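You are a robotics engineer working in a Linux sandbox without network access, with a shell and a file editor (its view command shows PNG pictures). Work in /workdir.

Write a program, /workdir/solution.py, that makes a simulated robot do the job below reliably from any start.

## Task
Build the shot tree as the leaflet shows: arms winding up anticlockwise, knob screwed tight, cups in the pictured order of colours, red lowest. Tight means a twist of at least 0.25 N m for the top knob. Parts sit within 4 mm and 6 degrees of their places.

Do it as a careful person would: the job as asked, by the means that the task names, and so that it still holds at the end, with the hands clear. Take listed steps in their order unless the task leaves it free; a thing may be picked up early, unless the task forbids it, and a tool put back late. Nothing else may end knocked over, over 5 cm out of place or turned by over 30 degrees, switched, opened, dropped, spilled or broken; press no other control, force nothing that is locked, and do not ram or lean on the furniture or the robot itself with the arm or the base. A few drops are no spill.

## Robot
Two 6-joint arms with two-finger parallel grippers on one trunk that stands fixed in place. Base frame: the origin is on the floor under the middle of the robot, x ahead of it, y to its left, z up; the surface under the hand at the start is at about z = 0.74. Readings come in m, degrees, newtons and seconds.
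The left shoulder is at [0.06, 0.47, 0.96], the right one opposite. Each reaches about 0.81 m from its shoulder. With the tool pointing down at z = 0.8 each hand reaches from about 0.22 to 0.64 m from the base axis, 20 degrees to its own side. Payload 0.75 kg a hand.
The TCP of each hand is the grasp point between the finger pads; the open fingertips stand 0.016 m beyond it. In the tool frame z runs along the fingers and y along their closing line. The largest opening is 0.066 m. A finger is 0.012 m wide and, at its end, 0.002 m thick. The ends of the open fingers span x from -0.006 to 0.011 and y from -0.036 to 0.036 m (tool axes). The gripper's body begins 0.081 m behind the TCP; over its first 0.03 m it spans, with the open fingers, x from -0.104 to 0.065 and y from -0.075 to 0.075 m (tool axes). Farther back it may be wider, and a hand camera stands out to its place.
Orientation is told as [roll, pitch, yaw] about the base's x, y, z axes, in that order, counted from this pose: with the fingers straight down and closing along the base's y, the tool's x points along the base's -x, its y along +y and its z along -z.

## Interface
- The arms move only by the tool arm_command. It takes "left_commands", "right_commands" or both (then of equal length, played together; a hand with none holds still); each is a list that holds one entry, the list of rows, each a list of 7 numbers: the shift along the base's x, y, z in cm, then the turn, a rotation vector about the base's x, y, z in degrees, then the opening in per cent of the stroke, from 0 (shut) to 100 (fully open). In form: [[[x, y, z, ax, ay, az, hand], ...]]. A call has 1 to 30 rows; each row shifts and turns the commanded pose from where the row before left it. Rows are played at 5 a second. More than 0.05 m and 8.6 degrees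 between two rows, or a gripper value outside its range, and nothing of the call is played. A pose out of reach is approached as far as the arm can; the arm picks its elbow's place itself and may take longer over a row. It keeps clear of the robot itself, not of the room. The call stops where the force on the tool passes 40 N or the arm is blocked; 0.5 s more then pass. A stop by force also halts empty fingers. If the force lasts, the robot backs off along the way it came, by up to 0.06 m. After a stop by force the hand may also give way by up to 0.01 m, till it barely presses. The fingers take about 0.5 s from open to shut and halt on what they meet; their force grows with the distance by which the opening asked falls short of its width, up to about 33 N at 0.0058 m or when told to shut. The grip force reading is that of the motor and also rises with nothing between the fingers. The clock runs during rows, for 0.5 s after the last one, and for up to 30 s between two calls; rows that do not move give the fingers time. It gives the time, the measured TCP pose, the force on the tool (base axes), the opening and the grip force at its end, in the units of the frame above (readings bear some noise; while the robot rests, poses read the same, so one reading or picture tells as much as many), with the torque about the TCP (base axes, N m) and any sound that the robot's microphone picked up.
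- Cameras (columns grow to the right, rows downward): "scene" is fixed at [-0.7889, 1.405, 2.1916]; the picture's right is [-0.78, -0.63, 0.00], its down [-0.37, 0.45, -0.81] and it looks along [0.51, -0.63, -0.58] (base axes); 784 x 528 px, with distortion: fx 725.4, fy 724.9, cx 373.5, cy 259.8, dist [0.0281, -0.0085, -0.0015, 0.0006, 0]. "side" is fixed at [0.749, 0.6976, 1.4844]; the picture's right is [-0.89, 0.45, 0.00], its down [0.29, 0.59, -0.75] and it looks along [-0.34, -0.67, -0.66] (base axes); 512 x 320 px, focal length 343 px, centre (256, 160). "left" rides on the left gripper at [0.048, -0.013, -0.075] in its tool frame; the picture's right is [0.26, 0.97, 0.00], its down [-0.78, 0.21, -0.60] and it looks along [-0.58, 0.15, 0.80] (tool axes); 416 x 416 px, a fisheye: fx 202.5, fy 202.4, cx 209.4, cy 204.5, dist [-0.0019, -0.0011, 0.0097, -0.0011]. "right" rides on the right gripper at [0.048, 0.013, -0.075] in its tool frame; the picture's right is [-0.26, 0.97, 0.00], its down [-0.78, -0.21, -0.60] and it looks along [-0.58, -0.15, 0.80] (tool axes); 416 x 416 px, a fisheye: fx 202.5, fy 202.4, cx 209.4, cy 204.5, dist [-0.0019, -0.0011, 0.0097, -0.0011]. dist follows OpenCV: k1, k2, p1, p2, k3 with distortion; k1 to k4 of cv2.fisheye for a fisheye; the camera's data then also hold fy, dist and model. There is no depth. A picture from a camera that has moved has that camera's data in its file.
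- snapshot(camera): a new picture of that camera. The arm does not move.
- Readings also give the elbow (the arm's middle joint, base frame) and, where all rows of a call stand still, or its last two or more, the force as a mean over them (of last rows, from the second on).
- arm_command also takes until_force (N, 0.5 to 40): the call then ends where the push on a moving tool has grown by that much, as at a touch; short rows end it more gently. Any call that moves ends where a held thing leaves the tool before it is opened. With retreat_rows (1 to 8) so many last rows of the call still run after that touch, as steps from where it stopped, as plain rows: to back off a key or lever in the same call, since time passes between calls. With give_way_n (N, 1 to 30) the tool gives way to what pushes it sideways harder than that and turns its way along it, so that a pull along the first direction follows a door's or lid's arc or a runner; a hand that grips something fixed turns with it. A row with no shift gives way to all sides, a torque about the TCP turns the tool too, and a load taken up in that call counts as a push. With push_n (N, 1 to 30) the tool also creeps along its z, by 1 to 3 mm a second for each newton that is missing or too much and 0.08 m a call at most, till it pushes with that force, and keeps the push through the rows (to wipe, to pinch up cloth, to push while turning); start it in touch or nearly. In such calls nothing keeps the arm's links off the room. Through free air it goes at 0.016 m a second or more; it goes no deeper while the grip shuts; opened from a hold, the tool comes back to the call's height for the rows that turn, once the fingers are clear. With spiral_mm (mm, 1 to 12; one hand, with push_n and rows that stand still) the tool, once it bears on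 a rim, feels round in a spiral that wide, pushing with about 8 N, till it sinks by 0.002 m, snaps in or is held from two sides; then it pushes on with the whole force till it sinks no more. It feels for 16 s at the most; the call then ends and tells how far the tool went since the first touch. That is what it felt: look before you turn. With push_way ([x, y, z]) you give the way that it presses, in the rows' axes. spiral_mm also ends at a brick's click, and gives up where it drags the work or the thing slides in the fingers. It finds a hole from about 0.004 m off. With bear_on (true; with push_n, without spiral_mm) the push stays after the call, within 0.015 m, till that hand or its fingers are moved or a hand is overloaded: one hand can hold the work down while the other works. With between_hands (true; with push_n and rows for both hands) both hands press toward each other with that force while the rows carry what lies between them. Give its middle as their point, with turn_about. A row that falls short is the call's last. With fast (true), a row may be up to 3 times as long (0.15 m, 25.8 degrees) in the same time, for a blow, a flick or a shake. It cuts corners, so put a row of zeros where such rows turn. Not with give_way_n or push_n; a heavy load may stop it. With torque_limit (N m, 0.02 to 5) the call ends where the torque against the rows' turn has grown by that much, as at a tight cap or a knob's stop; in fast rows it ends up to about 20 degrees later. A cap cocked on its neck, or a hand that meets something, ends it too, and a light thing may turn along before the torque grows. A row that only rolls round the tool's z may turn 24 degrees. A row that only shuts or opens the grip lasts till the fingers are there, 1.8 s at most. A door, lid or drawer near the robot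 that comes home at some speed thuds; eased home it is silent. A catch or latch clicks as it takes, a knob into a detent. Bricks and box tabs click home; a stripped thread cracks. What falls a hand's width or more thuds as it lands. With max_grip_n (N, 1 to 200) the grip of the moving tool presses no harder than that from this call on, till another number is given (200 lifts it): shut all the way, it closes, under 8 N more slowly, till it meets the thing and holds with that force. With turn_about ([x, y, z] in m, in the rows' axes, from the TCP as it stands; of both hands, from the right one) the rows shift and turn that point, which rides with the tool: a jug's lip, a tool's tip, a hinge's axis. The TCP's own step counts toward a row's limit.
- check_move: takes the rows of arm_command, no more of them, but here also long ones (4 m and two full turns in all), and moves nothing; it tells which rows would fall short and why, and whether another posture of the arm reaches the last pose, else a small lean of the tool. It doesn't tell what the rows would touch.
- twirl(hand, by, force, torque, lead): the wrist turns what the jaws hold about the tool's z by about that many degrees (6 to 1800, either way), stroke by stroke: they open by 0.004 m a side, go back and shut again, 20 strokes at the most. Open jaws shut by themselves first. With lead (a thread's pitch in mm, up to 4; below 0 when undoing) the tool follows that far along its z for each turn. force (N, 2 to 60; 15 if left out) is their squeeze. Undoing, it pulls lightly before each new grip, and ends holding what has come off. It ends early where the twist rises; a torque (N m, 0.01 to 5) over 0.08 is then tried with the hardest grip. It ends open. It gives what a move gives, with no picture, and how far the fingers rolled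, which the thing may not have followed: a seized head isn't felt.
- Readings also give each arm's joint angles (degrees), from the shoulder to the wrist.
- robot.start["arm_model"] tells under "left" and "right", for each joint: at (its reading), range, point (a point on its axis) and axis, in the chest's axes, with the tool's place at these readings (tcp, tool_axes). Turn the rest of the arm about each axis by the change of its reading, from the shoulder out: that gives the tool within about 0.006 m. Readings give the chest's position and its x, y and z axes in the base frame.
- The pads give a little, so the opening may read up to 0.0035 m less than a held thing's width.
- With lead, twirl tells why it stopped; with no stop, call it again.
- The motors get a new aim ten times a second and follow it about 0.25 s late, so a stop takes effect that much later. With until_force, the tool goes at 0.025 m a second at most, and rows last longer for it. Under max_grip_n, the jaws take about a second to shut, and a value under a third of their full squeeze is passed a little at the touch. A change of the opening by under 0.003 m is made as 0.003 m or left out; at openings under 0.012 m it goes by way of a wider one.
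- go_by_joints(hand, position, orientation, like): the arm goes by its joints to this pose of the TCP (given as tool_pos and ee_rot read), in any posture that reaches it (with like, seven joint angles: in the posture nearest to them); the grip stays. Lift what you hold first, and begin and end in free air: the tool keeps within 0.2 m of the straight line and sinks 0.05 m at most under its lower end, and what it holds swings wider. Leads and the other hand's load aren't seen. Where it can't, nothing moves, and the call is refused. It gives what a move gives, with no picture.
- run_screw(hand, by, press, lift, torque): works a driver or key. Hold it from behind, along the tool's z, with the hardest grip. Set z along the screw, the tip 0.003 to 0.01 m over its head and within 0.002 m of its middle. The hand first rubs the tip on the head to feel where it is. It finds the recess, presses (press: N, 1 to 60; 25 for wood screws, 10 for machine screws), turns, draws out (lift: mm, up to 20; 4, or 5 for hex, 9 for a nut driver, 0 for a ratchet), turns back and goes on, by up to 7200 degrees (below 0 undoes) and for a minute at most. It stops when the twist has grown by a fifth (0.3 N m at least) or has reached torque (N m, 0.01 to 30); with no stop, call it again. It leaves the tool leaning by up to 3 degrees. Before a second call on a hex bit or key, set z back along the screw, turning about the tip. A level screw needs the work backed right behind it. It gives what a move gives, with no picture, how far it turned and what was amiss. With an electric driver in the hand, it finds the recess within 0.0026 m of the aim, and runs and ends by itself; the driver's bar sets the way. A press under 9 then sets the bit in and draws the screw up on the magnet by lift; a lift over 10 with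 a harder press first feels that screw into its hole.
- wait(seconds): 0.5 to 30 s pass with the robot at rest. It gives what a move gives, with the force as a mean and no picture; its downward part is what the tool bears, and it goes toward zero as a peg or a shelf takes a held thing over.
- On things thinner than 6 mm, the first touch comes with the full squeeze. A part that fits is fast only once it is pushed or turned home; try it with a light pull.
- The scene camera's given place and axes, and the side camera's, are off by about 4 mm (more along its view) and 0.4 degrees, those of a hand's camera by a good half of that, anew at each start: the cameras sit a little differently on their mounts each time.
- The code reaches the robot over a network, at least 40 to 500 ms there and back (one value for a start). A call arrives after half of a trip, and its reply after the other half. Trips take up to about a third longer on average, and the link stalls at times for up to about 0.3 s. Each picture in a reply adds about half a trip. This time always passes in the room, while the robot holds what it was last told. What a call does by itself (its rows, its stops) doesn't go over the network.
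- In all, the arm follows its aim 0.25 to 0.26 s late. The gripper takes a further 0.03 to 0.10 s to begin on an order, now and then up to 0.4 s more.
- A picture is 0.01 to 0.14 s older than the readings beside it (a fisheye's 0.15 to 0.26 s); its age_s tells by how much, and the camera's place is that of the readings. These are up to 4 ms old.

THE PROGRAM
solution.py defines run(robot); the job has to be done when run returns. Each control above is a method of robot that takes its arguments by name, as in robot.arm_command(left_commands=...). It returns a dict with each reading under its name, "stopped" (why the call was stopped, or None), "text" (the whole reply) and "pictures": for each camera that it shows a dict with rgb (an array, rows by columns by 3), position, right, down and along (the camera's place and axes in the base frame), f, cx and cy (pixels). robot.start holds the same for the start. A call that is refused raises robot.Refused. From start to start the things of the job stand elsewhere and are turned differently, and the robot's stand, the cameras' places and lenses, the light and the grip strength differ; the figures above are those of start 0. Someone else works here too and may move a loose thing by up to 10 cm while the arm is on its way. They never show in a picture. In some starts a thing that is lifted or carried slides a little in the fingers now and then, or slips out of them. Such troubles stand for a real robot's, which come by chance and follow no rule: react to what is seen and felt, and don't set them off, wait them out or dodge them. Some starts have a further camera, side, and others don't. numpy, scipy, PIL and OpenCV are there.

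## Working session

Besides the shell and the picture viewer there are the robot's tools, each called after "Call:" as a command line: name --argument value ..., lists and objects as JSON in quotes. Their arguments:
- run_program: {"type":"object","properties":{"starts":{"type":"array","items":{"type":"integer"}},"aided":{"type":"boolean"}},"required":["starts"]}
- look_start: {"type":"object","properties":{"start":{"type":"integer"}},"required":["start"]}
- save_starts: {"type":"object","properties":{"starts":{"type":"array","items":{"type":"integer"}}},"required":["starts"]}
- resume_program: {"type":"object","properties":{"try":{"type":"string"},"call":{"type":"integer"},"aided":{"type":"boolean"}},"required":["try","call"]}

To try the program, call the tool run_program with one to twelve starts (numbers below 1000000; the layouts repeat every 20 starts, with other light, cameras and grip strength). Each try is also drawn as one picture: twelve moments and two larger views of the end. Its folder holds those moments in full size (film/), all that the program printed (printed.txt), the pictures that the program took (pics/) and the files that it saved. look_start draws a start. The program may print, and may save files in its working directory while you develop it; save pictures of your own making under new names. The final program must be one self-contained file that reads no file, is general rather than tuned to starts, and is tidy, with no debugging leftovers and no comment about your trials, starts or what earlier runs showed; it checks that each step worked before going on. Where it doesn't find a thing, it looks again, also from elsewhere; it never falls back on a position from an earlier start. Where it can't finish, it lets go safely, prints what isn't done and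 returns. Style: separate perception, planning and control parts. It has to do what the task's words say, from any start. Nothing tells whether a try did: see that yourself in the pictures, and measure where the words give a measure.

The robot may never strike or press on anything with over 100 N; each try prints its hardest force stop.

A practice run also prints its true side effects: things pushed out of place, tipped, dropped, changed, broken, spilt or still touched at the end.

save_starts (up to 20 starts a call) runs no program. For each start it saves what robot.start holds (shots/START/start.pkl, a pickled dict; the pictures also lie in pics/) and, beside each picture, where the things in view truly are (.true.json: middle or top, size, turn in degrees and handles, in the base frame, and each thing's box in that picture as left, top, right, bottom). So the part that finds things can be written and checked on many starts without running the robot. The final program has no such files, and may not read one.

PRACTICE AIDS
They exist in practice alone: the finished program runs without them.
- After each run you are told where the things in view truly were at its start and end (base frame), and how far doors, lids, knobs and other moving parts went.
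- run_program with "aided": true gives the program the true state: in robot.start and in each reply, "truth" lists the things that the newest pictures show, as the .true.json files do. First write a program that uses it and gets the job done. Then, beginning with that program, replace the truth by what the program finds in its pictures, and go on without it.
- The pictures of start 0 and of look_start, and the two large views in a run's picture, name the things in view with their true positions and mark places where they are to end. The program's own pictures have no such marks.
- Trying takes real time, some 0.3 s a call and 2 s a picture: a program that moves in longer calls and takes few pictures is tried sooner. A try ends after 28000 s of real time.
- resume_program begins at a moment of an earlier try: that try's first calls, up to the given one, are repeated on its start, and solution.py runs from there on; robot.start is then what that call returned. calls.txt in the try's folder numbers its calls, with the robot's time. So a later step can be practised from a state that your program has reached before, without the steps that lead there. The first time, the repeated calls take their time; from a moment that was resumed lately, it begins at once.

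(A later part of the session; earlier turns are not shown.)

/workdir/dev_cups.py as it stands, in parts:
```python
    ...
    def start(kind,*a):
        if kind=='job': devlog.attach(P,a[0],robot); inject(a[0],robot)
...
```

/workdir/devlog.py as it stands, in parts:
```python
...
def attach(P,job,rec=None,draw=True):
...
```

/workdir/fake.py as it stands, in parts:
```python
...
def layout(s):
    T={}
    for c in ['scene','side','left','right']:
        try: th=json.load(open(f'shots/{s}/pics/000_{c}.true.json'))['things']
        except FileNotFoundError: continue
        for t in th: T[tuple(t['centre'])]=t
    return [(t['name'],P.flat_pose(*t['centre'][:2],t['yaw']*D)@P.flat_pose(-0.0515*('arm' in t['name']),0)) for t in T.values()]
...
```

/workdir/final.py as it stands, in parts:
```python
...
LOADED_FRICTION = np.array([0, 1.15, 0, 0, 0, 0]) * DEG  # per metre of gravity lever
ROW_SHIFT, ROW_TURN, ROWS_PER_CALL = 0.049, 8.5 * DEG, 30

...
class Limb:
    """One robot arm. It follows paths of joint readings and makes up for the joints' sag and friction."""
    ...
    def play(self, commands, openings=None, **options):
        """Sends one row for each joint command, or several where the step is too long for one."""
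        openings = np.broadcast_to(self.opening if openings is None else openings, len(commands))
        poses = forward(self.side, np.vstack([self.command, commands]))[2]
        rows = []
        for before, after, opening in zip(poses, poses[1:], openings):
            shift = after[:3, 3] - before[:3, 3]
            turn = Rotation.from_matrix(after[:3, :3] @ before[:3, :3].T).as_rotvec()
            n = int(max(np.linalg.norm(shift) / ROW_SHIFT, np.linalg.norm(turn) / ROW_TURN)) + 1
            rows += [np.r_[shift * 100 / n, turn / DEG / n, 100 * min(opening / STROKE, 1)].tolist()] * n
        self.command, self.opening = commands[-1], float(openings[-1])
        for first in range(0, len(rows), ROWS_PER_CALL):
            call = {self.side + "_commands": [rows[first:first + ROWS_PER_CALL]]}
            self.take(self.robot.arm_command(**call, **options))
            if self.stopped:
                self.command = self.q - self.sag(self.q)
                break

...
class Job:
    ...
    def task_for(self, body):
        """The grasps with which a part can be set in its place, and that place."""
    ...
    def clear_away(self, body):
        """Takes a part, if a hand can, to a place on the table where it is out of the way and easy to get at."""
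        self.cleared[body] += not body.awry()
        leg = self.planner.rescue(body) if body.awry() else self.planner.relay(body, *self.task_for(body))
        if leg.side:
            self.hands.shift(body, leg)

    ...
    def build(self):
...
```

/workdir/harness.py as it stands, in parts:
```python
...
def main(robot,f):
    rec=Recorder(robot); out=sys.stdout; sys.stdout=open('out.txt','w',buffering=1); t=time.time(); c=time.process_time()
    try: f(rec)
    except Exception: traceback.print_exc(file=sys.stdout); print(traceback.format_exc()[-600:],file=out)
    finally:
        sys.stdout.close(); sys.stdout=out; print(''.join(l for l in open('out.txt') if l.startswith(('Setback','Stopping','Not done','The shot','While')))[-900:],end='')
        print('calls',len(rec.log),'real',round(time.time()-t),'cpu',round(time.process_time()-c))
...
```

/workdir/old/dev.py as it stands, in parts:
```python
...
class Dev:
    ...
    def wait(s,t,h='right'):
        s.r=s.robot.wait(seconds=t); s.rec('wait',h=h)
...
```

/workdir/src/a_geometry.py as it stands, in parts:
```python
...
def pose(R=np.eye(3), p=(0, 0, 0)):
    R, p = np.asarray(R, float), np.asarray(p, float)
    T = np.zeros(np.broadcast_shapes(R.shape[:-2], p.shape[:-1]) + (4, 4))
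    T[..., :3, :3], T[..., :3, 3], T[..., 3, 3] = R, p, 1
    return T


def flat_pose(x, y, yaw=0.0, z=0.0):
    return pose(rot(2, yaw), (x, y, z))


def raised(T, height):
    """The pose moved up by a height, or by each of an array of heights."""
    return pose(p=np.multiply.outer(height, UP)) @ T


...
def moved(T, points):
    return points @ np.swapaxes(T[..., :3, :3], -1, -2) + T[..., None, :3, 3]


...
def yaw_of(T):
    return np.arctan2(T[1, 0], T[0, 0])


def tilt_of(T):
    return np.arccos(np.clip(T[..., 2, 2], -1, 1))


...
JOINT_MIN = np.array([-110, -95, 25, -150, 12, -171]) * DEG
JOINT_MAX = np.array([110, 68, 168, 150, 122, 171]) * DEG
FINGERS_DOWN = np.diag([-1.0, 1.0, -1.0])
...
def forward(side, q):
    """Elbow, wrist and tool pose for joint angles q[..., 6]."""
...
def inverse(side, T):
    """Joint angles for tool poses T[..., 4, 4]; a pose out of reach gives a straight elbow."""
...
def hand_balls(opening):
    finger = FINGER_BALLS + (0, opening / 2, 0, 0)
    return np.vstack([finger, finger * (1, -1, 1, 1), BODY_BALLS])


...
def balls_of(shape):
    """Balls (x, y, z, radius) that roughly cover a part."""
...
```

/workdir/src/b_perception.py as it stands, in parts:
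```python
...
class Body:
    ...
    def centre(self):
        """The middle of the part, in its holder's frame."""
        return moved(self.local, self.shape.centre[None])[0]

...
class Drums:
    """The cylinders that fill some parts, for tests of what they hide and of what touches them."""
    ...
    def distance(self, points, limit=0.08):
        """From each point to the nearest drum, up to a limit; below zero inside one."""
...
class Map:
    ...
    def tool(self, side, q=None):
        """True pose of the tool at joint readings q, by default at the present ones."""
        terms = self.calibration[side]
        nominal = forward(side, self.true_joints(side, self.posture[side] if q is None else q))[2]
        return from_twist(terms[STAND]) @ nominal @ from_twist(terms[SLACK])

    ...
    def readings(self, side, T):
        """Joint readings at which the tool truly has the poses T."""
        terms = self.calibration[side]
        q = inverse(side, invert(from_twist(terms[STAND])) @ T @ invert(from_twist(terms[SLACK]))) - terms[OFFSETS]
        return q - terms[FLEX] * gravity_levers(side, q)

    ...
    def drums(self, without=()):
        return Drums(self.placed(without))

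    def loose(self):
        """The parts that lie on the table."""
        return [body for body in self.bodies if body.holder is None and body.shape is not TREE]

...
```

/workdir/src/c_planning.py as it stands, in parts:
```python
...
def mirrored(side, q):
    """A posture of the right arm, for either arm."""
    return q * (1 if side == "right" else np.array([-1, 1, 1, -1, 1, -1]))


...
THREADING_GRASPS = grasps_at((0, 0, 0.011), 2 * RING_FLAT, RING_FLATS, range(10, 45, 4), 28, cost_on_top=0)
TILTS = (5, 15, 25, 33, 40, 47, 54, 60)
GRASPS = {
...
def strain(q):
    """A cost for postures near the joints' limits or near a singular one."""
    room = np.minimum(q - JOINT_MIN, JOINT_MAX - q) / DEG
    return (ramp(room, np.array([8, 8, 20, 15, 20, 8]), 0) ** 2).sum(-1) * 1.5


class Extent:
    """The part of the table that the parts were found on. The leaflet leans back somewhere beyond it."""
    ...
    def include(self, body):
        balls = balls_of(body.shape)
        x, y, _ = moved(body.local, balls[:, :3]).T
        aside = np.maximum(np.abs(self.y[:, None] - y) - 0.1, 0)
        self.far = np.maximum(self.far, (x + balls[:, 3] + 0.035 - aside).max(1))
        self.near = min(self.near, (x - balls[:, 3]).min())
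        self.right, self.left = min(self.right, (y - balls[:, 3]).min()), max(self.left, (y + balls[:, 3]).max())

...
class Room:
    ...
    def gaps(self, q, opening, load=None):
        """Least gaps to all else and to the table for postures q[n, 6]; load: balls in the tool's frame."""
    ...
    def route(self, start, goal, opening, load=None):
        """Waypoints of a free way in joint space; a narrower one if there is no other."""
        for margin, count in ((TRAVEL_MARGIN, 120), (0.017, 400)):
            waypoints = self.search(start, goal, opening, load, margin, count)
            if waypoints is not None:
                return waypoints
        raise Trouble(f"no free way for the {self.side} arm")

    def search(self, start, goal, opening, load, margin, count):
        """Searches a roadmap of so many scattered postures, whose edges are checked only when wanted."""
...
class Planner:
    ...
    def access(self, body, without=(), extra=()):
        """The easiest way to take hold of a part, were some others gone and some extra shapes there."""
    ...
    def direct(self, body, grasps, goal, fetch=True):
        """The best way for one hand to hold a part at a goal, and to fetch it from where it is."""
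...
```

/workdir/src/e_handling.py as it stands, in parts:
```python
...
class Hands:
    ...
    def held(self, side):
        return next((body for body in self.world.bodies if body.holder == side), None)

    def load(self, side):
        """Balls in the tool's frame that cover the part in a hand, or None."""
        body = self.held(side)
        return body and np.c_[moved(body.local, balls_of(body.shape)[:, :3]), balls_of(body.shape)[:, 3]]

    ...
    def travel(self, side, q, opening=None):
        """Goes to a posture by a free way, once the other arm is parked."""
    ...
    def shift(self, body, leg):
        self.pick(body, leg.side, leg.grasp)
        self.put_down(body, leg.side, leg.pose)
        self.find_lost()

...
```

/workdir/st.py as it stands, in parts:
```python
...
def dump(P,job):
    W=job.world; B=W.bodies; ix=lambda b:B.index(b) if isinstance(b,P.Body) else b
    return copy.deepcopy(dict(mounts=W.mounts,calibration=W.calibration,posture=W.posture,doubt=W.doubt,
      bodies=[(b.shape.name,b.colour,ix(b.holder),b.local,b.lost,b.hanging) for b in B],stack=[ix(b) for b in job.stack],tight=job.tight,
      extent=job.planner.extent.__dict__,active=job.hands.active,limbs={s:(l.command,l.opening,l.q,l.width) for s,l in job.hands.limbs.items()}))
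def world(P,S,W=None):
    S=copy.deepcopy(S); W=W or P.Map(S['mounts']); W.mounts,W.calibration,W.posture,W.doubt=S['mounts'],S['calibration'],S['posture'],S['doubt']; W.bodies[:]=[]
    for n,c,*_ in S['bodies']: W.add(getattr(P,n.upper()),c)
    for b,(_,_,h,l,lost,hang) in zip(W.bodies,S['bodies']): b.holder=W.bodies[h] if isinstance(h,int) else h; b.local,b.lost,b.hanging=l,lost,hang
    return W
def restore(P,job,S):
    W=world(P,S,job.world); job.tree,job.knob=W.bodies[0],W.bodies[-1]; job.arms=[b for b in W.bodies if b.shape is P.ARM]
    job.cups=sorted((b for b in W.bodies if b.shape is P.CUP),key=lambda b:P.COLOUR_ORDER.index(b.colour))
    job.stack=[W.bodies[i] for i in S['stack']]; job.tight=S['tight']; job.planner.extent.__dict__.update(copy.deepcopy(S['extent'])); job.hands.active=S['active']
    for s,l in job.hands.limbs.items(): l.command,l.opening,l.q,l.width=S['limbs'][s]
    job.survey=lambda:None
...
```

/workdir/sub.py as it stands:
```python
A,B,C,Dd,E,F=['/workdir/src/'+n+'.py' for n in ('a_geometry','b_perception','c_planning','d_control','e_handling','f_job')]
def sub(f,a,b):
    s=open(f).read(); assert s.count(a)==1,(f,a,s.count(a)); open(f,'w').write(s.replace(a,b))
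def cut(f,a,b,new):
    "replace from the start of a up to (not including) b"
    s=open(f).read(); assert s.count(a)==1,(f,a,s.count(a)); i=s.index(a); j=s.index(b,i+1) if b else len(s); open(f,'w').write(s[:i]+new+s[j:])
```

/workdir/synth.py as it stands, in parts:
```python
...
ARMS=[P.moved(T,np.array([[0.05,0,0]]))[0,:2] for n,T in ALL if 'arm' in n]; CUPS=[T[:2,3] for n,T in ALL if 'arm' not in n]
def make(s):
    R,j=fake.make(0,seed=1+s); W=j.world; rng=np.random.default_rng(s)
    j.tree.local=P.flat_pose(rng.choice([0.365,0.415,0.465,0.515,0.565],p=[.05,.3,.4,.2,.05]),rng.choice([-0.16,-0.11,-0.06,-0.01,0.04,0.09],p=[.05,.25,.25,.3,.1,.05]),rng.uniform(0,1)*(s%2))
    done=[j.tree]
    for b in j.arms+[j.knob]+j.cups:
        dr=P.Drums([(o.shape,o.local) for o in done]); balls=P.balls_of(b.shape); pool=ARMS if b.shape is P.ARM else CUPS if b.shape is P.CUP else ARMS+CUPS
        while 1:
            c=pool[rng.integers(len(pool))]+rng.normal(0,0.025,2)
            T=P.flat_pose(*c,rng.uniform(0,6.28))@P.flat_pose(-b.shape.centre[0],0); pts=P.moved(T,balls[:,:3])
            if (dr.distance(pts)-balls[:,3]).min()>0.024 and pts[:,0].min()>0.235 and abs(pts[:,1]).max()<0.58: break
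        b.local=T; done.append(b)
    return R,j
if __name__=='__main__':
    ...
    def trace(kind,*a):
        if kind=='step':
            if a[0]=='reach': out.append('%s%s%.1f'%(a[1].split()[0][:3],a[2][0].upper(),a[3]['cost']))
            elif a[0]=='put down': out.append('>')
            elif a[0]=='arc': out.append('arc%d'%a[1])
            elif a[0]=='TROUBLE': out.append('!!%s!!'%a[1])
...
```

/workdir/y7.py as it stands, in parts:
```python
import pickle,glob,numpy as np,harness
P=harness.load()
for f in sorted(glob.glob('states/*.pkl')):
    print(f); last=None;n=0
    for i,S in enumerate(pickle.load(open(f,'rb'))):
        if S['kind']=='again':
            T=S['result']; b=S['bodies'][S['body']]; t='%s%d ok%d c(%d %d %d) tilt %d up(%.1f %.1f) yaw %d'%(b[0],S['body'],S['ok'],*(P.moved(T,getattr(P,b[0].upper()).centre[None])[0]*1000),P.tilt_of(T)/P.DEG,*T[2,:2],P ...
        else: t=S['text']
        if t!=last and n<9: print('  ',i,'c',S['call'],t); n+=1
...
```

```bash
cd /workdir; grep -c " ok " f0.txt f1.txt; grep -h "FAILED\|!!\|Error\|Trace" f0.txt f1.txt | sed 's/\(!![^!]*!!\)\( \1\)*/\1../g' | cut -c1-420; cat f0.txt f1.txt | grep -o "calls [0-9]*" | awk '{print $2}' | sort -n | sed -n '1p;60p;108p;118p;120p'
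```

```text
f0.txt:39
f1.txt:51
4 FAILED [ 0.52 -0.06] -90 calls 106 cpu 59 armR0.5 armR0.7 armL3.3 armR0.5 armL2.3 armR0.5 armL2.3 armL0.6 > armR0.6 !!no free way for the right arm!!.. armR0.6 !!no free way for the right arm!!.. armR0.6 !!no free way for the right arm!!.. armR0.6 !!no free way for the right arm!!.. armR0.6 !!no free way for the right arm!!.. armR0.6 !!no free way for the right arm!!.. armR0.6 !!no free way for the right arm!!.. ar
28 FAILED [0.52 0.04] 180 calls 150 cpu 18 bluL0.0 > armL1.7 armL0.7 armL0.6 armR0.0 > armL0.5 armR0.0 > armL0.5 armR0.0 > armL0.5 armR1.4 > armL0.5 !!no way to take the arm to its place!!..
Traceback (most recent call last):
AttributeError: 'NoneType' object has no attribute 'camera'
73 FAILED [ 0.47 -0.06] 150 calls 116 cpu 15 armR0.5 armR0.8 armR0.8 armL1.4 armR2.0 armL0.0 > armR1.1 armL0.7 > armR0.7 !!no way to take the arm to its place!!..
81 FAILED [ 0.47 -0.11] 52 calls 114 cpu 15 armR0.5 armR0.5 armR0.9 armR0.5 armL0.0 > armR0.5 armL0.0 > armR0.5 armL1.7 !!no way to take the arm to its place!!..
82 FAILED [0.56 0.04] 45 calls 253 cpu 22 armL0.0 > armL0.9 armR0.0 > armR0.0 > armR0.0 > !!no way to take the arm to its place!!.. armL0.6 > armL0.0 > armL0.0 > !!no way to take the arm to its place!!.. armR0.0 > armR0.0 > armR0.0 > !!no way to take the arm to its place!!.. armR0.0 > armR0.0 > armR0.0 > !!no way to take the arm to its place!!.. armR0.0 > armR0.0 > armR0.0 > !!no way to take the arm to its place!!.. 
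91 FAILED [0.41 0.04] 2 calls 322 cpu 18 oraL0.0 > knoL0.2 > armL0.7 armL0.5 armR0.9 armR0.5 armR1.1 armR0.6 armL1.1 armL0.7 knoL0.0 arc100 knoL0.0 redR0.0 > redL0.4 oraL0.0 !!no way to take the yellow cup to its place!!..
93 FAILED [ 0.56 -0.06] 71 calls 134 cpu 16 armR1.3 > armR0.5 armR0.6 armR0.8 armR0.5 armL0.0 > armR0.5 armL0.0 > armR0.6 armL0.0 > armR0.5 !!no way to take the arm to its place!!..
107 FAILED [ 0.47 -0.06] -151 calls 114 cpu 14 yelR0.0 > armR0.5 armR0.5 armR0.5 armR0.7 armR0.5 armR0.5 armL0.7 > armL1.1 !!no way to take the arm to its place!!..
110 FAILED [ 0.52 -0.06] -135 calls 146 cpu 15 armR0.5 armR1.4 armR0.0 > armR0.5 armL0.0 > armR0.6 armL0.0 > armR0.5 armL0.2 > armR1.0 armL0.7 > armR0.5 !!no way to take the arm to its place!!..
117 FAILED [ 0.52 -0.11] 125 calls 124 cpu 16 armR0.5 armR0.5 armR0.5 armR1.4 armL0.0 > armR0.5 armL0.0 > armR0.6 armL0.0 > armR0.6 !!no way to take the arm to its place!!..
Traceback (most recent call last):
AttributeError: 'NoneType' object has no attribute 'camera'
106
411
```

```bash
cd /workdir; tail -n 22 f0.txt | grep -v "^[0-9]* ok" | cut -c1-150; cat > z5.py <<'E'
import synth,sys,numpy as np,pickle,st
P=synth.P; D=P.DEG
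for s in eval(sys.argv[1]):
    R,j=synth.make(s); W=j.world
    class Stop(Exception): pass
    def trace(kind,*a):
        if kind=='step' and a[0]=='TROUBLE': raise Stop(str(a[1]))
    P.trace=trace
    try: j.build(); print(s,'ok'); continue
    except Stop as e: print(s,e,'tree',j.tree.local[:2,3],'stack',len(j.stack))
    pickle.dump(st.dump(P,j),open('states/syn_%d.pkl'%s,'wb'))
    for b in W.loose():
        a=j.planner.access(b); a0=j.planner.access(b,W.bodies)
        if a.cost>3.5 or (b.shape is P.ARM): print('   ',b.name,b.local[:2,3],'centre',b.centre()[:2],'access %.1f free %.1f'%(a.cost,a0.cost))
E
(python3 z5.py "[4,28,73,81,82]" > y9a.txt 2>&1 &  python3 z5.py "[91,93,107,110,117]" > y9b.txt 2>&1; wait); cat y9a.txt y9b.txt
```

```text
    ~~~~~~~~~~^^^^^^^^^^^
  File "/workdir/src/e_handling.py", line 210, in shift
    self.find_lost()
    ~~~~~~~~~~~~~~^^
  File "/workdir/src/e_handling.py", line 267, in find_lost
    self.search(body)
    ~~~~~~~~~~~^^^^^^
  File "/workdir/src/e_handling.py", line 252, in search
    if len(views) > 1 and (quality := find_again(self.world, views[-3:], body)):
                                      ~~~~~~~~~~^^^^^^^^^^^^^^^^^^^^^^^^^^^^^^
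  File "/workdir/src/b_perception.py", line 701, in find_again
    for T, doubt, on in guesses(world, views, body):
                        ~~~~~~~^^^^^^^^^^^^^^^^^^^^
  File "/workdir/src/b_perception.py", line 690, in guesses
    for score, T in likely_poses(world, views, body, rest, 2, world.pose(body)[:3, 3]):
                    ~~~~~~~~~~~~^^^^^^^^^^^^^^^^^^^^^^^^^^^^^^^^^^^^^^^^^^^^^^^^^^^^^^
  File "/workdir/src/b_perception.py", line 585, in likely_poses
    evidence = overhead(world, views, body.colour, centre[2])
  File "/workdir/src/b_perception.py", line 555, in overhead
    camera = view.camera
             ^^^^^^^^^^^
AttributeError: 'NoneType' object has no attribute 'camera'
4 no free way for the right arm tree [ 0.52 -0.06] stack 7
    arm [0.29 0.08] centre [0.28 0.04] access 0.0 free 0.0
28 no way to take the arm to its place tree [0.52 0.04] stack 7
    arm [0.71 0.05] centre [0.67 0.02] access inf free inf
73 no way to take the arm to its place tree [ 0.47 -0.06] stack 7
    arm [0.66 0.03] centre [ 0.67 -0.02] access inf free inf
81 no way to take the arm to its place tree [ 0.47 -0.11] stack 7
    arm [0.7  0.06] centre [0.66 0.03] access inf free inf
82 no way to take the arm to its place tree [0.56 0.04] stack 1
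    arm [ 0.47 -0.34] centre [ 0.48 -0.29] access 0.0 free 0.0
    arm [0.66 0.33] centre [0.69 0.37] access 0.0 free 0.0
    arm [ 0.33 -0.18] centre [ 0.38 -0.18] access 0.0 free 0.0
    arm [0.3  0.13] centre [0.3  0.08] access 0.0 free 0.0
    arm [ 0.55 -0.32] centre [ 0.58 -0.28] access 0.0 free 0.0
    arm [0.71 0.27] centre [0.66 0.25] access 0.3 free 0.3
    arm [ 0.28 -0.34] centre [ 0.33 -0.37] access 0.0 free 0.0
91 no way to take the yellow cup to its place tree [0.41 0.04] stack 8
    yellow cup [0.68 0.  ] centre [0.68 0.  ] access inf free inf
93 no way to take the arm to its place tree [ 0.56 -0.06] stack 7
    arm [0.79 0.15] centre [0.74 0.13] access inf free inf
107 no way to take the arm to its place tree [ 0.47 -0.06] stack 7
    arm [ 0.7  -0.09] centre [ 0.66 -0.06] access inf free 3.2
110 no way to take the arm to its place tree [ 0.52 -0.06] stack 7
    arm [0.65 0.  ] centre [0.67 0.05] access inf free inf
117 no way to take the arm to its place tree [ 0.52 -0.11] stack 7
    arm [ 0.7  -0.07] centre [ 0.66 -0.04] access inf free 4.3
```

```bash
cd /workdir; cat > z6.py <<'E'
import synth,fake,sys,numpy as np,pickle
P=synth.P; D=P.DEG
S=pickle.load(open('shots/0/start.pkl','rb')); print([j['range'] for j in S['arm_model']['right']['joints']] if 'joints' in S['arm_model']['right'] else S['arm_model']['right'])
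d=lambda c:min(np.hypot(*(c-P.SHOULDER[s][:2])) for s in P.SIDES)
print('arms',np.sort([d(c) for c in synth.ARMS])[-16:]*1000); print('cups',np.sort([d(c) for c in synth.CUPS])[-8:]*1000)
for n,T in synth.ALL:
    if 'arm' in n:
        c=P.moved(T,np.array([[0.05,0,0]]))[0,:2]
        if d(c)>0.705: print(c,'%d ring %d dish %d'%(1000*d(c),1000*d(T[:2,3]),1000*d(P.moved(T,np.array([[0.098,0,0]]))[0,:2])))
R,j=fake.make(0); W=j.world
for b,name in ((j.arms[0],'arm'),(j.cups[0],'cup'),(j.knob,'knob')):
  for x in np.arange(0.62,0.74,0.015):
    row=[]
    for yaw in range(0,360,15 if name=='arm' else 360):
        b.local=P.flat_pose(x,-0.03,yaw*D)@P.flat_pose(-b.shape.centre[0],0); j.planner.extent.include(b)
        row.append(j.planner.access(b,W.bodies).cost)
    print(name,'%.3f d %.3f'%(x,d(np.array([x,-0.03]))),' '.join('%3.0f'%c for c in row))
E
python3 z6.py
```

```text
{'at': [53.99, 26.88, 0.0, 63.04, 0.02, 90.81, 53.94], 'range': [[-175.0, 175.0], [-104.0, 70.0], [0.0, 0.0], [2.0, 178.0], [-175.0, 175.0], [-105.0, 126.0], [-175.0, 175.0]], 'point': [[0.06, -0.47, -0.0481], [0.06, -0.47, 0.0], [0.06, -0.47, 0.0], [0.171, -0.3173, 0.2406], [0.2886, -0.1555, 0.2409], [0.3474, -0.0746, 0.241], [0.3466, -0.0757, 0.1363]], 'axis': [[0.0, 0.0, 1.0], [-0.8089, 0.588, 0.0], [0.0, 0.0, 0.0], [-0.8089, 0.588, 0.0], [0.588, 0.8089, 0.0012], [-0.8089, 0.588, 0.0003], [-0.0079, -0.0103, -0.9999]], 'slides': [False, False, False, False, False, False, False], 'tcp': [0.3459, -0.0767, 0.0413], 'tool_axes': [[-1.0, 0.0, 0.0071], [-0.0001, 0.9999, -0.0103], [-0.0071, -0.0103, -0.9999]]}
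arms [695.93 696.1  701.56 702.62 703.52 704.86 710.1  713.58 714.68 716.62 716.68 721.66 722.72 730.37 732.18 732.34]
cups [670.59 672.53 680.39 694.56 697.72 704.48 721.41 729.98]
[0.62 0.02] 716 ring 675 dish 729
[ 0.63 -0.04] 713 ring 733 dish 690
[0.64 0.04] 722 ring 754 dish 694
[ 0.62 -0.  ] 730 ring 694 dish 711
[ 0.67 -0.11] 714 ring 670 dish 757
[ 0.63 -0.01] 732 ring 686 dish 739
[ 0.67 -0.09] 721 ring 741 dish 705
[ 0.65 -0.03] 732 ring 683 dish 773
[0.66 0.07] 716 ring 688 dish 746
[0.65 0.08] 710 ring 667 dish 752
arm 0.620 d 0.712   0   0   0   0   0   0   0   2   2   2   2   1   1   1   1   1   1   1   1   2   2   1   1   1
arm 0.635 d 0.724   1   1   0   0   1   1   1   2   3   3   2   2   1   1   1   1   1   1   2   2   3   2   2   1
arm 0.650 d 0.736   1   1   1   1   1   1   2   4   5   4   3   2   2   2   1   1   2   2   2   3 inf   3   3   1
arm 0.665 d 0.748   1   2   1   1   2   2   3 inf inf inf   5   3   2   2   2   2   2   2   3 inf inf inf inf   2
arm 0.680 d 0.760   3   3   2   2   2   3 inf inf inf inf inf inf   4   3   3   3   3   4 inf inf inf inf inf inf
arm 0.695 d 0.773 inf inf   3   3 inf inf inf inf inf inf inf inf inf   5   4   4   5 inf inf inf inf inf inf inf
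arm 0.710 d 0.785 inf inf inf inf inf inf inf inf inf inf inf inf inf inf inf inf inf inf inf inf inf inf inf inf
arm 0.725 d 0.797 inf inf inf inf inf inf inf inf inf inf inf inf inf inf inf inf inf inf inf inf inf inf inf inf
cup 0.620 d 0.712   1
cup 0.635 d 0.724   2
cup 0.650 d 0.736   2
cup 0.665 d 0.748 inf
cup 0.680 d 0.760 inf
cup 0.695 d 0.773 inf
cup 0.710 d 0.785 inf
cup 0.725 d 0.797 inf
knob 0.620 d 0.712   2
knob 0.635 d 0.724   3
knob 0.650 d 0.736 inf
knob 0.665 d 0.748 inf
knob 0.680 d 0.760 inf
knob 0.695 d 0.773 inf
knob 0.710 d 0.785 inf
knob 0.725 d 0.797 inf
```

```bash
cd /workdir; cat > solution.py <<'E'
import sys; sys.path.insert(0,'/workdir')
import harness, numpy as np
P=harness.load(); D=P.DEG
def run(robot):
    L=P.Limb(robot,'left'); s=P.forward('left',L.q)[2]
    L.travel([P.inverse('left',P.raised(s,max(0.31-s[2,3],0))),P.mirrored('left',P.PARK),np.array([0,40,55,0,45,0])*D])
    for q1 in (62,66,68,69,70,71,72,73,70,68,66,69.5,66,70.5):
        q=np.array([0,q1,95-q1,0,45,0])*D
        L.travel([q]); r=robot.wait(seconds=0.5)
        print(q1,'cmd',L.command[1:3]/D,'read',L.q[1:3]/D,r['left_joint angles'][1] if 'left_joint angles' in r else '',r['left_ft_force'],L.stopped,'miss %.1f'%(L.miss*1000))
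    L.travel([np.array([0,40,55,0,45,0])*D])
E
```

```text
(no output)
```

Call:
run_program --starts '[1]'

```text
start 1: the program ran to its end; ended at 46 s after 31 calls; force stops 0; side effects: none; picture: runs/037_start1/film.png
truly, at the start (base frame, m): tree arm middle [0.439, 0.368, 0.75], turned 107.0 degrees; red shot cup middle [0.437, -0.508, 0.768], turned -125.0 degrees; tree arm middle [0.415, -0.279, 0.75], turned 10.0 degrees; orange shot cup middle [0.632, 0.076, 0.768], turned -79.0 degrees; tree arm middle [0.48, 0.16, 0.75], turned -78.0 degrees; yellow shot cup middle [0.61, -0.382, 0.768], turned -159.0 degrees; tree arm middle [0.45, -0.169, 0.75], turned 162.0 degrees; green shot cup middle [0.372, 0.216, 0.768], turned -75.0 degrees; tree arm middle [0.633, -0.046, 0.75], turned -84.0 degrees; teal shot cup middle [0.347, -0.384, 0.768], turned -156.0 degrees; tree arm middle [0.537, -0.405, 0.75], turned -85.0 degrees; blue shot cup middle [0.322, 0.413, 0.768], turned -159.0 degrees; tree arm middle [0.3, 0.001, 0.75], turned -129.0 degrees; purple shot cup middle [0.292, -0.265, 0.768], turned -11.0 degrees; tree arm middle [0.608, -0.21, 0.75], turned -45.0 degrees; pink shot cup middle [0.631, 0.267, 0.768], turned -102.0 degrees
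truly, at the end (base frame, m): tree arm middle [0.439, 0.368, 0.75], turned 107.0 degrees; red shot cup middle [0.437, -0.508, 0.768], turned -125.0 degrees; tree arm middle [0.415, -0.279, 0.75], turned 10.0 degrees; orange shot cup middle [0.632, 0.076, 0.768], turned -79.0 degrees; tree arm middle [0.48, 0.16, 0.75], turned -78.0 degrees; yellow shot cup middle [0.61, -0.382, 0.768], turned -159.0 degrees; tree arm middle [0.45, -0.169, 0.75], turned 162.0 degrees; green shot cup middle [0.372, 0.216, 0.768], turned -75.0 degrees; tree arm middle [0.633, -0.046, 0.75], turned -84.0 degrees; teal shot cup middle [0.347, -0.384, 0.768], turned -156.0 degrees; tree arm middle [0.537, -0.405, 0.75], turned -85.0 degrees; blue shot cup middle [0.322, 0.413, 0.768], turned -159.0 degrees; tree arm middle [0.3, 0.001, 0.75], turned -129.0 degrees; purple shot cup middle [0.292, -0.265, 0.768], turned -11.0 degrees; tree arm middle [0.608, -0.21, 0.75], turned -45.0 degrees; pink shot cup middle [0.631, 0.267, 0.768], turned -102.0 degrees
62 cmd [60.34 32.19] read [62.22 32.24] 62.4 [-6.6, -0.6, -0.3] None miss 2.6
66 cmd [64.08 28.8 ] read [65.74 29.47] 65.9 [7.1, -0.9, 0.4] None miss 1.4
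68 cmd [66.53 25.49] read [68.66 24.85] 68.7 [-1.9, 0.4, 1.0] None miss 6.3
69 cmd [66.78 25.93] read [68.17 26.72] 68.3 [3.9, -0.3, 1.0] None miss 6.4
70 cmd [68.09 24.8 ] read [69.78 25.47] 69.9 [-6.2, -0.3, 0.1] None miss 0.3
71 cmd [68.97 23.73] read [70.56 24.31] 70.5 [-9.6, -0.3, 1.2] None miss 3.1
72 cmd [69.65 23.52] read [70.92 24.91] 70.8 [-8.7, -0.9, 0.9] None miss 1.8
73 cmd [69.9  23.56] read [70.42 25.99] 70.5 [-0.9, 0.4, 1.1] None miss 7.2
70 cmd [68.21 25.16] read [70.06 27.97] 70.1 [9.4, 0.1, -1.9] None miss 20.3
68 cmd [66.18 27.23] read [67.92 29.27] 68.0 [0.1, 0.1, -0.6] None miss 13.8
66 cmd [64.29 29.03] read [66.37 31.14] 66.4 [11.6, 0.4, -1.6] None miss 18.5
69.5 cmd [67.24 26.01] read [68.58 27.39] 68.6 [0.8, -0.7, -0.8] None miss 1.8
66 cmd [64.11 29.14] read [65.81 30.14] 65.8 [4.1, -0.1, -1.1] None miss 4.9
70.5 cmd [68.27 24.81] read [69.65 25.98] 69.7 [-6.0, 0.1, 0.1] None miss 1.7
```

```bash
cd /workdir; ls states | grep -v syn_ | tr '\n' ' '; cat > z7.py <<'E'
"how often a far part cannot be taken, with real calibrations"
import fake,sys,glob,numpy as np,pickle
P=fake.P; D=P.DEG
CAL=[pickle.load(open(f,'rb')) for f in sorted(glob.glob('states/3*.pkl'))]
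CAL=[(c[0] if isinstance(c,(list,tuple)) else c) for c in CAL]
def cal(c):
    while not (isinstance(c,dict) and 'calibration' in c): c=c['state'] if isinstance(c,dict) else c[0]
    return c['calibration']
CAL=[cal(c) for c in CAL]
d=lambda c:min(np.hypot(*(c-P.SHOULDER[s][:2])) for s in P.SIDES)
R,j=fake.make(0); W=j.world; rng=np.random.default_rng(1); N=int(sys.argv[1])
for b,name in ((j.arms[0],'arm'),(j.cups[0],'cup'),(j.knob,'knob')):
  for lo,hi in ((0.70,0.715),(0.715,0.725),(0.725,0.735),(0.735,0.745)):
    res=[]
    while len(res)<(N if name=='arm' else N//3):
        c=np.array([rng.uniform(0.58,0.72),rng.uniform(-0.12,0.12)])
        if not lo<d(c)<hi: continue
        j.tree.local=P.flat_pose(*[(0.465,-0.01),(0.465,-0.01),(0.465,-0.01),(0.415,-0.06),(0.465,-0.11),(0.515,-0.11),(0.465,-0.06),(0.415,-0.01)][rng.integers(8)])
        b.local=P.flat_pose(*c,rng.uniform(0,6.28))@P.flat_pose(-b.shape.centre[0],0); balls=P.balls_of(b.shape)
        if (P.Drums([(P.TREE,j.tree.local)]).distance(P.moved(b.local,balls[:,:3]))-balls[:,3]).min()<0.024: continue
        W.calibration={s:v*np.array([1,1,1,0,1])[:,None] for s,v in CAL[rng.integers(len(CAL))].items()}
        j.planner.extent=P.Extent(); j.planner.extent.include(b)
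        res.append((j.planner.access(b,W.bodies[1:]).cost,j.planner.access(b,W.bodies).cost))
    r=np.array(res); print(name,lo,hi,'fail %.0f%%'%(100*np.isinf(r[:,0]).mean()),'without the post %.0f%%'%(100*np.isinf(r[:,1]).mean()),flush=True)
E
time python3 z7.py 120
```

```text
31_405.pkl 31_407.pkl 31_417.pkl 32_500.pkl 32_501.pkl 32_502.pkl 32_508.pkl 32_510.pkl 32_512.pkl 32_514.pkl 32_516.pkl y9_17.pkl y9_26.pkl y9_36.pkl y9_5.pkl arm 0.7 0.715 fail 0% without the post 0%
arm 0.715 0.725 fail 0% without the post 0%
arm 0.725 0.735 fail 5% without the post 2%
arm 0.735 0.745 fail 12% without the post 10%
cup 0.7 0.715 fail 2% without the post 0%
cup 0.715 0.725 fail 2% without the post 0%
cup 0.725 0.735 fail 0% without the post 0%
cup 0.735 0.745 fail 5% without the post 0%
knob 0.7 0.715 fail 0% without the post 0%
knob 0.715 0.725 fail 5% without the post 0%
knob 0.725 0.735 fail 40% without the post 38%
knob 0.735 0.745 fail 88% without the post 88%
real	0m24.689s
user	0m24.371s
sys	0m0.157s
```

```bash
cd /workdir; PYTHONPATH=. python3 - <<'E'
from sub import *
sub(A,'JOINT_MAX = np.array([110, 68, 168,','JOINT_MAX = np.array([110, 70, 168,')
sub(C,'np.array([8, 8, 20, 15, 20, 8])','np.array([8, 10, 20, 15, 20, 8])')
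sub(C,'TILTS = (5, 15, 25, 33, 40, 47, 54, 60)','TILTS = (5, 15, 25, 33, 40, 46, 50, 54, 60)')
E
python3 z7.py 150
```

```text
arm 0.7 0.715 fail 0% without the post 0%
arm 0.715 0.725 fail 1% without the post 0%
arm 0.725 0.735 fail 1% without the post 0%
arm 0.735 0.745 fail 2% without the post 1%
cup 0.7 0.715 fail 0% without the post 0%
cup 0.715 0.725 fail 4% without the post 0%
cup 0.725 0.735 fail 0% without the post 0%
cup 0.735 0.745 fail 0% without the post 0%
knob 0.7 0.715 fail 0% without the post 0%
knob 0.715 0.725 fail 0% without the post 0%
knob 0.725 0.735 fail 2% without the post 0%
knob 0.735 0.745 fail 42% without the post 40%
```

```bash
cd /workdir; cat > z8.py <<'E'
import fake,sys,numpy as np,pickle,st,synth
P=fake.P; D=P.DEG
R,j=synth.make(4); st.restore(P,j,pickle.load(open('states/syn_4.pkl','rb'))); W=j.world; H=j.hands
print(H.active,{s:l.q/D for s,l in H.limbs.items()},[(b.name,b.holder) for b in W.bodies if b.holder in P.SIDES], [a.hanging for a in j.stack])
arm=[a for a in j.arms if a not in j.stack][0]
m=j.planner.direct(arm,*j.task_for(arm)); print(m.cost,m.side,W.pose(arm)[:3,3])
room=j.planner.room('right',[H.held('right')]); q=W.readings('right',P.raised(W.pose(arm)@m.grasp['tool'],P.LIFT)); print(q/D)
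print(room.gaps(np.array([H.limbs['right'].q,q]),0.066),room.gaps(np.array([H.limbs['right'].q,q]),0.053))
print(W.tool('right',q))
E
python3 z8.py
```

```text
right {'right': array([  0., -30., 110.,  -0.,  90.,   0.]), 'left': array([ -0., -30., 110.,   0.,  90.,  -0.])} [] [0.0, 0.0, 0.0, 0.0, 0.0, 0.0, 0.0]
0.6350361343436849 right [0.29 0.08 0.  ]
[ 58.08  50.02  64.14  30.    53.2  100.6 ]
(array([0.04, 0.02]), array([0.35, 0.06])) (array([0.04, 0.02]), array([0.35, 0.06]))
[[-0.43  0.87 -0.25  0.3 ]
 [ 0.75  0.5   0.43  0.08]
 [ 0.5   0.   -0.87  0.07]
 [ 0.    0.    0.    1.  ]]
```

```bash
cd /workdir; cat >> z8.py <<'E'
T=W.tool('right',q)
for h in (0,0.02,0.04,0.09,0.16,0.25):
    qq=W.readings('right',P.raised(T,h)); 
    balls=P.hand_balls(0.066); pts=P.moved(W.tool('right',qq),balls[:,:3]); e,w,a=P.forward('right',qq)
    print(h,qq/D,room.gaps(qq[None],0.066)[0]*1000,'drums %.0f'%(1000*(room.drums.distance(pts)-balls[:,3]).min()),'trunk %.0f'%(1000*((P.moved(a,balls[:,:3])[:,::2]-P.TRUNK_EDGE).max(1)-balls[:,3]).min()),e,w)
s=H.limbs['right'].q
for t in np.linspace(0,1,11):
    qq=s+t*(q-s); print('%.1f'%t,room.gaps(qq[None],0.066)[0]*1000,W.tool('right',qq)[:3,3])
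for m,c in ((0.025,120),(0.017,400),(0.012,400)): print(room.search(s,q,0.066,None,m,c))
E
python3 z8.py | tail -22
```

```text
 [ 0.    0.    0.    1.  ]]
0 [ 58.08  50.02  64.14  30.    53.2  100.6 ] [16.63] drums 17 trunk 68 [ 0.2  -0.24  0.37] [ 0.35 -0.01  0.24]
0.02 [ 58.08  48.2   63.56  29.16  55.24 102.13] [5.11] drums 5 trunk 68 [ 0.2  -0.25  0.38] [ 0.35 -0.01  0.26]
0.04 [ 58.08  46.56  62.65  28.35  57.43 103.67] [3.] drums 3 trunk 68 [ 0.2  -0.25  0.38] [ 0.35 -0.01  0.28]
0.09 [ 58.08  43.29  58.87  26.55  63.55 107.61] [27.33] drums 27 trunk 72 [ 0.19 -0.26  0.4 ] [ 0.35 -0.01  0.33]
0.16 [ 58.08  41.27  49.07  24.66  73.98 113.46] [40.] drums 40 trunk 86 [ 0.19 -0.26  0.41] [ 0.35 -0.01  0.4 ]
0.25 [ 58.08  52.04  11.07  24.34  98.37 125.69] [40.] drums 40 trunk 170 [ 0.2  -0.24  0.36] [ 0.35 -0.01  0.49]
0.0 [40.] [ 0.28 -0.46  0.36]
0.1 [40.] [ 0.32 -0.43  0.36]
0.2 [40.] [ 0.36 -0.38  0.35]
0.3 [40.] [ 0.39 -0.33  0.33]
0.4 [40.] [ 0.41 -0.27  0.31]
0.5 [40.] [ 0.42 -0.21  0.28]
0.6 [40.] [ 0.42 -0.14  0.25]
0.7 [33.2] [ 0.4  -0.08  0.21]
0.8 [23.56] [ 0.38 -0.02  0.17]
0.9 [-17.35] [0.34 0.03 0.12]
1.0 [16.63] [0.3  0.08 0.07]
None
None
[[1.05 0.78 1.04 0.53 1.07 2.2 ]
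 [1.01 0.87 1.12 0.52 0.93 1.76]]
```

```bash
cd /workdir; PYTHONPATH=. python3 - <<'E'
from sub import *
sub(C,'''                return waypoints
        raise Trouble''','''                return waypoints
        self.shunned.append(self.world.tool(self.side, goal))
        raise Trouble''')
f='/workdir/synth.py'
sub(f,"def make(s):\n","""import pickle,glob
def cal(c):
    while not (isinstance(c,dict) and 'calibration' in c): c=c['state'] if isinstance(c,dict) else c[0]
    return c['calibration']
CAL=[cal(pickle.load(open(f,'rb'))) for f in sorted(glob.glob('states/3*.pkl'))]
far=lambda c:min(np.hypot(*(c-P.SHOULDER[s][:2])) for s in P.SIDES)
def make(s):
""")
sub(f,"    done=[j.tree]\n","""    done=[j.tree]
    if far(j.tree.local[:2,3])>0.64: j.tree.local[:2,3]=(0.465,-0.01)
    W.calibration={h:v*np.array([1,1,1,0,1])[:,None] for h,v in CAL[s%len(CAL)].items()}
    def search(body):
        T=body.local; c=body.centre()
        if P.tilt_of(T)<P.RIGHTS_ITSELF[body.shape.name]: W.put(body,P.flat_pose(*c[:2],P.yaw_of(T))@P.flat_pose(-body.shape.centre[0],0),P.ON_TABLE)
        else: W.put(body,T,P.ON_TABLE)
    j.hands.search=search
""")
sub(f,"and abs(pts[:,1]).max()<0.58:","and abs(pts[:,1]).max()<0.58 and far(c)<0.736:")
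sub(f,"elif a[0]=='put down': out.append('>')","elif a[0]=='put down': out.append('>')\n            elif a[0]=='clear away' and a[4]: out.append('[tilt %d]'%a[4])")
E
(nohup python3 synth.py "range(0,90)" > f0.txt 2>&1 &  nohup python3 synth.py "range(90,180)" > f1.txt 2>&1; wait); grep -c " ok " f0.txt f1.txt
```

```text
Still running in the background as job /tmp/bash_jobs.1000/183ab2da391a (pid 29121).
```

```bash
cd /workdir; grep -c " ok " f0.txt f1.txt; grep -h "FAILED\|!!\|Error\|Trace\|tilt" f0.txt f1.txt | cut -c1-380; cat f0.txt f1.txt | grep -o "calls [0-9]*" | awk '{print $2}' | sort -n | sed -n '1p;90p;162p;178p;180p'
```

```text
f0.txt:90
f1.txt:89
42 ok [ 0.52 -0.06] -90 calls 432 cpu 36 greL0.0 > armR2.4 > armR0.5 armR0.5 armR0.5 armR0.5 armR2.7 armR0.5 armL0.0 > armR0.5 armL0.1 > armR0.7 !!no free way for the right arm!! armR2.2 !!no free way for the right arm!! armL0.0 > armR1.3 knoR0.3 arc100 knoR0.8 redR0.0 oraR0.0 yelL0.0 > yelR1.0 greL0.4 teaL0.0 bluR0.0 purL0.0 pinL1.0
97 ok [ 0.47 -0.06] -60 calls 407 cpu 31 armR0.9 armL1.0 armL1.4 > armR0.5 armR0.5 armL1.0 armL1.2 armL0.0 > armR0.7 !!no free way for the right arm!! armR2.2 !!no free way for the right arm!! armL0.0 > armR1.0 armR2.9 > armR0.6 knoL1.3 arc100 knoR0.2 redR0.0 oraR0.1 yelL0.4 greL0.0 teaL0.0 bluR0.0 purR0.0 pinL3.0
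103 ok [ 0.41 -0.11] -125 calls 384 cpu 31 armR0.8 armR0.5 armR0.5 armR1.5 armL0.7 armL0.7 armL0.8 armL1.0 > armR0.6 !!no free way for the right arm!! armR2.1 !!no free way for the right arm!! armL0.3 > armL0.9 knoL2.0 arc100 knoR0.0 redR0.0 oraR0.0 yelR0.0 greR0.0 teaL0.0 bluL3.4 purR0.0 pinR0.0
107 FAILED [ 0.47 -0.06] -151 calls 115 cpu 16 yelR0.0 > armR0.5 armR0.5 armR0.5 armR0.7 armR0.5 armR0.5 armL0.6 > armL0.8 !!no way to take the arm to its place!! !!no way to take the arm to its place!! !!no way to take the arm to its place!! !!no way to take the arm to its place!! !!no way to take the arm to its place!! !!no way to take the arm to its place!! !!no way to take 
115 ok [ 0.47 -0.01] -104 calls 423 cpu 31 greL0.0 > armR0.5 armL0.5 armR0.5 armL0.5 armR0.7 armL0.6 armL0.6 armL0.7 > armR0.6 !!no free way for the right arm!! > armL1.2 knoR0.1 arc100 knoR0.8 redR0.0 oraR0.0 yelR0.3 greL0.0 teaR0.0 > teaL0.0 bluL0.0 purR0.0 pinL1.0
115
399
435
474
485
```

```bash
cd /workdir; PYTHONPATH=. python3 - <<'E'
from sub import *
sub(Dd,'''ROW_SHIFT, ROW_TURN''','''JOINT_STOPS = np.array([175, 69.8, 178, 175, 126, 175]) * DEG  # the robot would cut a command beyond these short
ROW_SHIFT, ROW_TURN''')
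sub(Dd,'''        openings = np.broadcast_to(self.opening if openings is None else openings, len(commands))
''','''        commands = np.minimum(commands, JOINT_STOPS)
        openings = np.broadcast_to(self.opening if openings is None else openings, len(commands))
''')
E
cat > z9.py <<'E'
import fake,numpy as np
P=fake.P
d=lambda c:min(np.hypot(*(c-P.SHOULDER[s][:2])) for s in P.SIDES)
for s in range(20):
    print(s,max((round(1000*d(P.moved(T,np.array([[0.05*('arm' in n),0,0]]))[0,:2])),n) for n,T in fake.layout(s)),end='; ')
E
python3 z9.py
```

```text
0 (717, 'tree arm'); 1 (714, 'tree arm'); 2 (723, 'tree arm'); 3 (705, 'tree arm'); 4 (704, 'blue shot cup'); 5 (730, 'tree arm'); 6 (689, 'tree arm'); 7 (715, 'tree arm'); 8 (672, 'tree arm'); 9 (704, 'tree arm'); 10 (732, 'tree arm'); 11 (722, 'tree arm'); 12 (730, 'blue shot cup'); 13 (732, 'tree arm'); 14 (696, 'tree arm'); 15 (698, 'pink shot cup'); 16 (690, 'tree arm'); 17 (717, 'tree arm'); 18 (710, 'tree arm'); 19 (721, 'blue shot cup'); 
```

```bash
cd /workdir; cat > dev_far.py <<'E'
import os; os.environ['OMP_NUM_THREADS']=os.environ['OPENBLAS_NUM_THREADS']='1'
import sys; sys.path.insert(0,'/workdir')
import harness, devlog, cv2, numpy as np
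cv2.setNumThreads(1)
P=harness.load()
far=lambda c:min(np.hypot(*(c-P.SHOULDER[s][:2])) for s in P.SIDES)
def inject(job,robot):
    "practice only: parts are first put at the very edge of the reach, then taken from there"
    rng=np.random.default_rng(int(abs(robot.start['left_tool_pos'][0]*1e4+robot.start['right_tool_pos'][1]*1e7)))
    H=job.hands; W=job.world; Pl=job.planner; queue=list(range(9))
    def step():
        k=queue.pop(0); arms=sorted(job.arms,key=lambda b:-far(b.centre()[:2]))
        if k==0: step.body=arms[0]
        if k==3: step.body=job.knob
        if k==6: step.body=[a for a in arms if Pl.access(a).cost<2][0]
        b=step.body
        if k%3==2: return
        if k%3==1: return job.clear_away(b)
        balls=P.balls_of(b.shape); dr=W.drums([b]); best=None; n=0
        for _ in range(6000):
            c=np.array([rng.uniform(0.58,0.72),rng.uniform(-0.2,0.2)])
            if not 0.728<far(c)<0.74: continue
            T=P.flat_pose(*c,rng.uniform(0,6.28))@P.flat_pose(-b.shape.centre[0],0); pts=P.moved(T,balls[:,:3])
            if (dr.distance(pts)-balls[:,3]).min()<0.02 or (pts[:,0]+balls[:,3]>np.interp(pts[:,1],Pl.extent.y,Pl.extent.far)-0.01).any(): continue
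            old=b.local; b.local=T; cost=Pl.access(b).cost; b.local=old
            if not np.isfinite(cost): continue
            m=Pl.direct(b,P.GRASPS[b.shape.name],P.Goal(T[None])); n+=1
            if m.side and (best is None or cost>best[0]): best=cost,m
            if n>25: break
        print('FAR',b.name,best and (best[0],far(best[1].pose[:2,3]),W.readings(best[1].side,best[1].pose@best[1].grasp['tool'])/P.DEG))
        if best: H.shift(b,best[1])
    job.to_do=lambda:[('far',step)]*len(queue); job.inspect=lambda:[]
def job(robot):
    def start(kind,*a):
        if kind=='job': devlog.attach(P,a[0],robot); inject(a[0],robot)
    P.trace=start
    P.run(robot)
def run(robot): harness.main(robot,job)
E
rm -rf old/src_038; cp -r src old/src_038; cp dev_far.py solution.py
```

```text
(no output)
```

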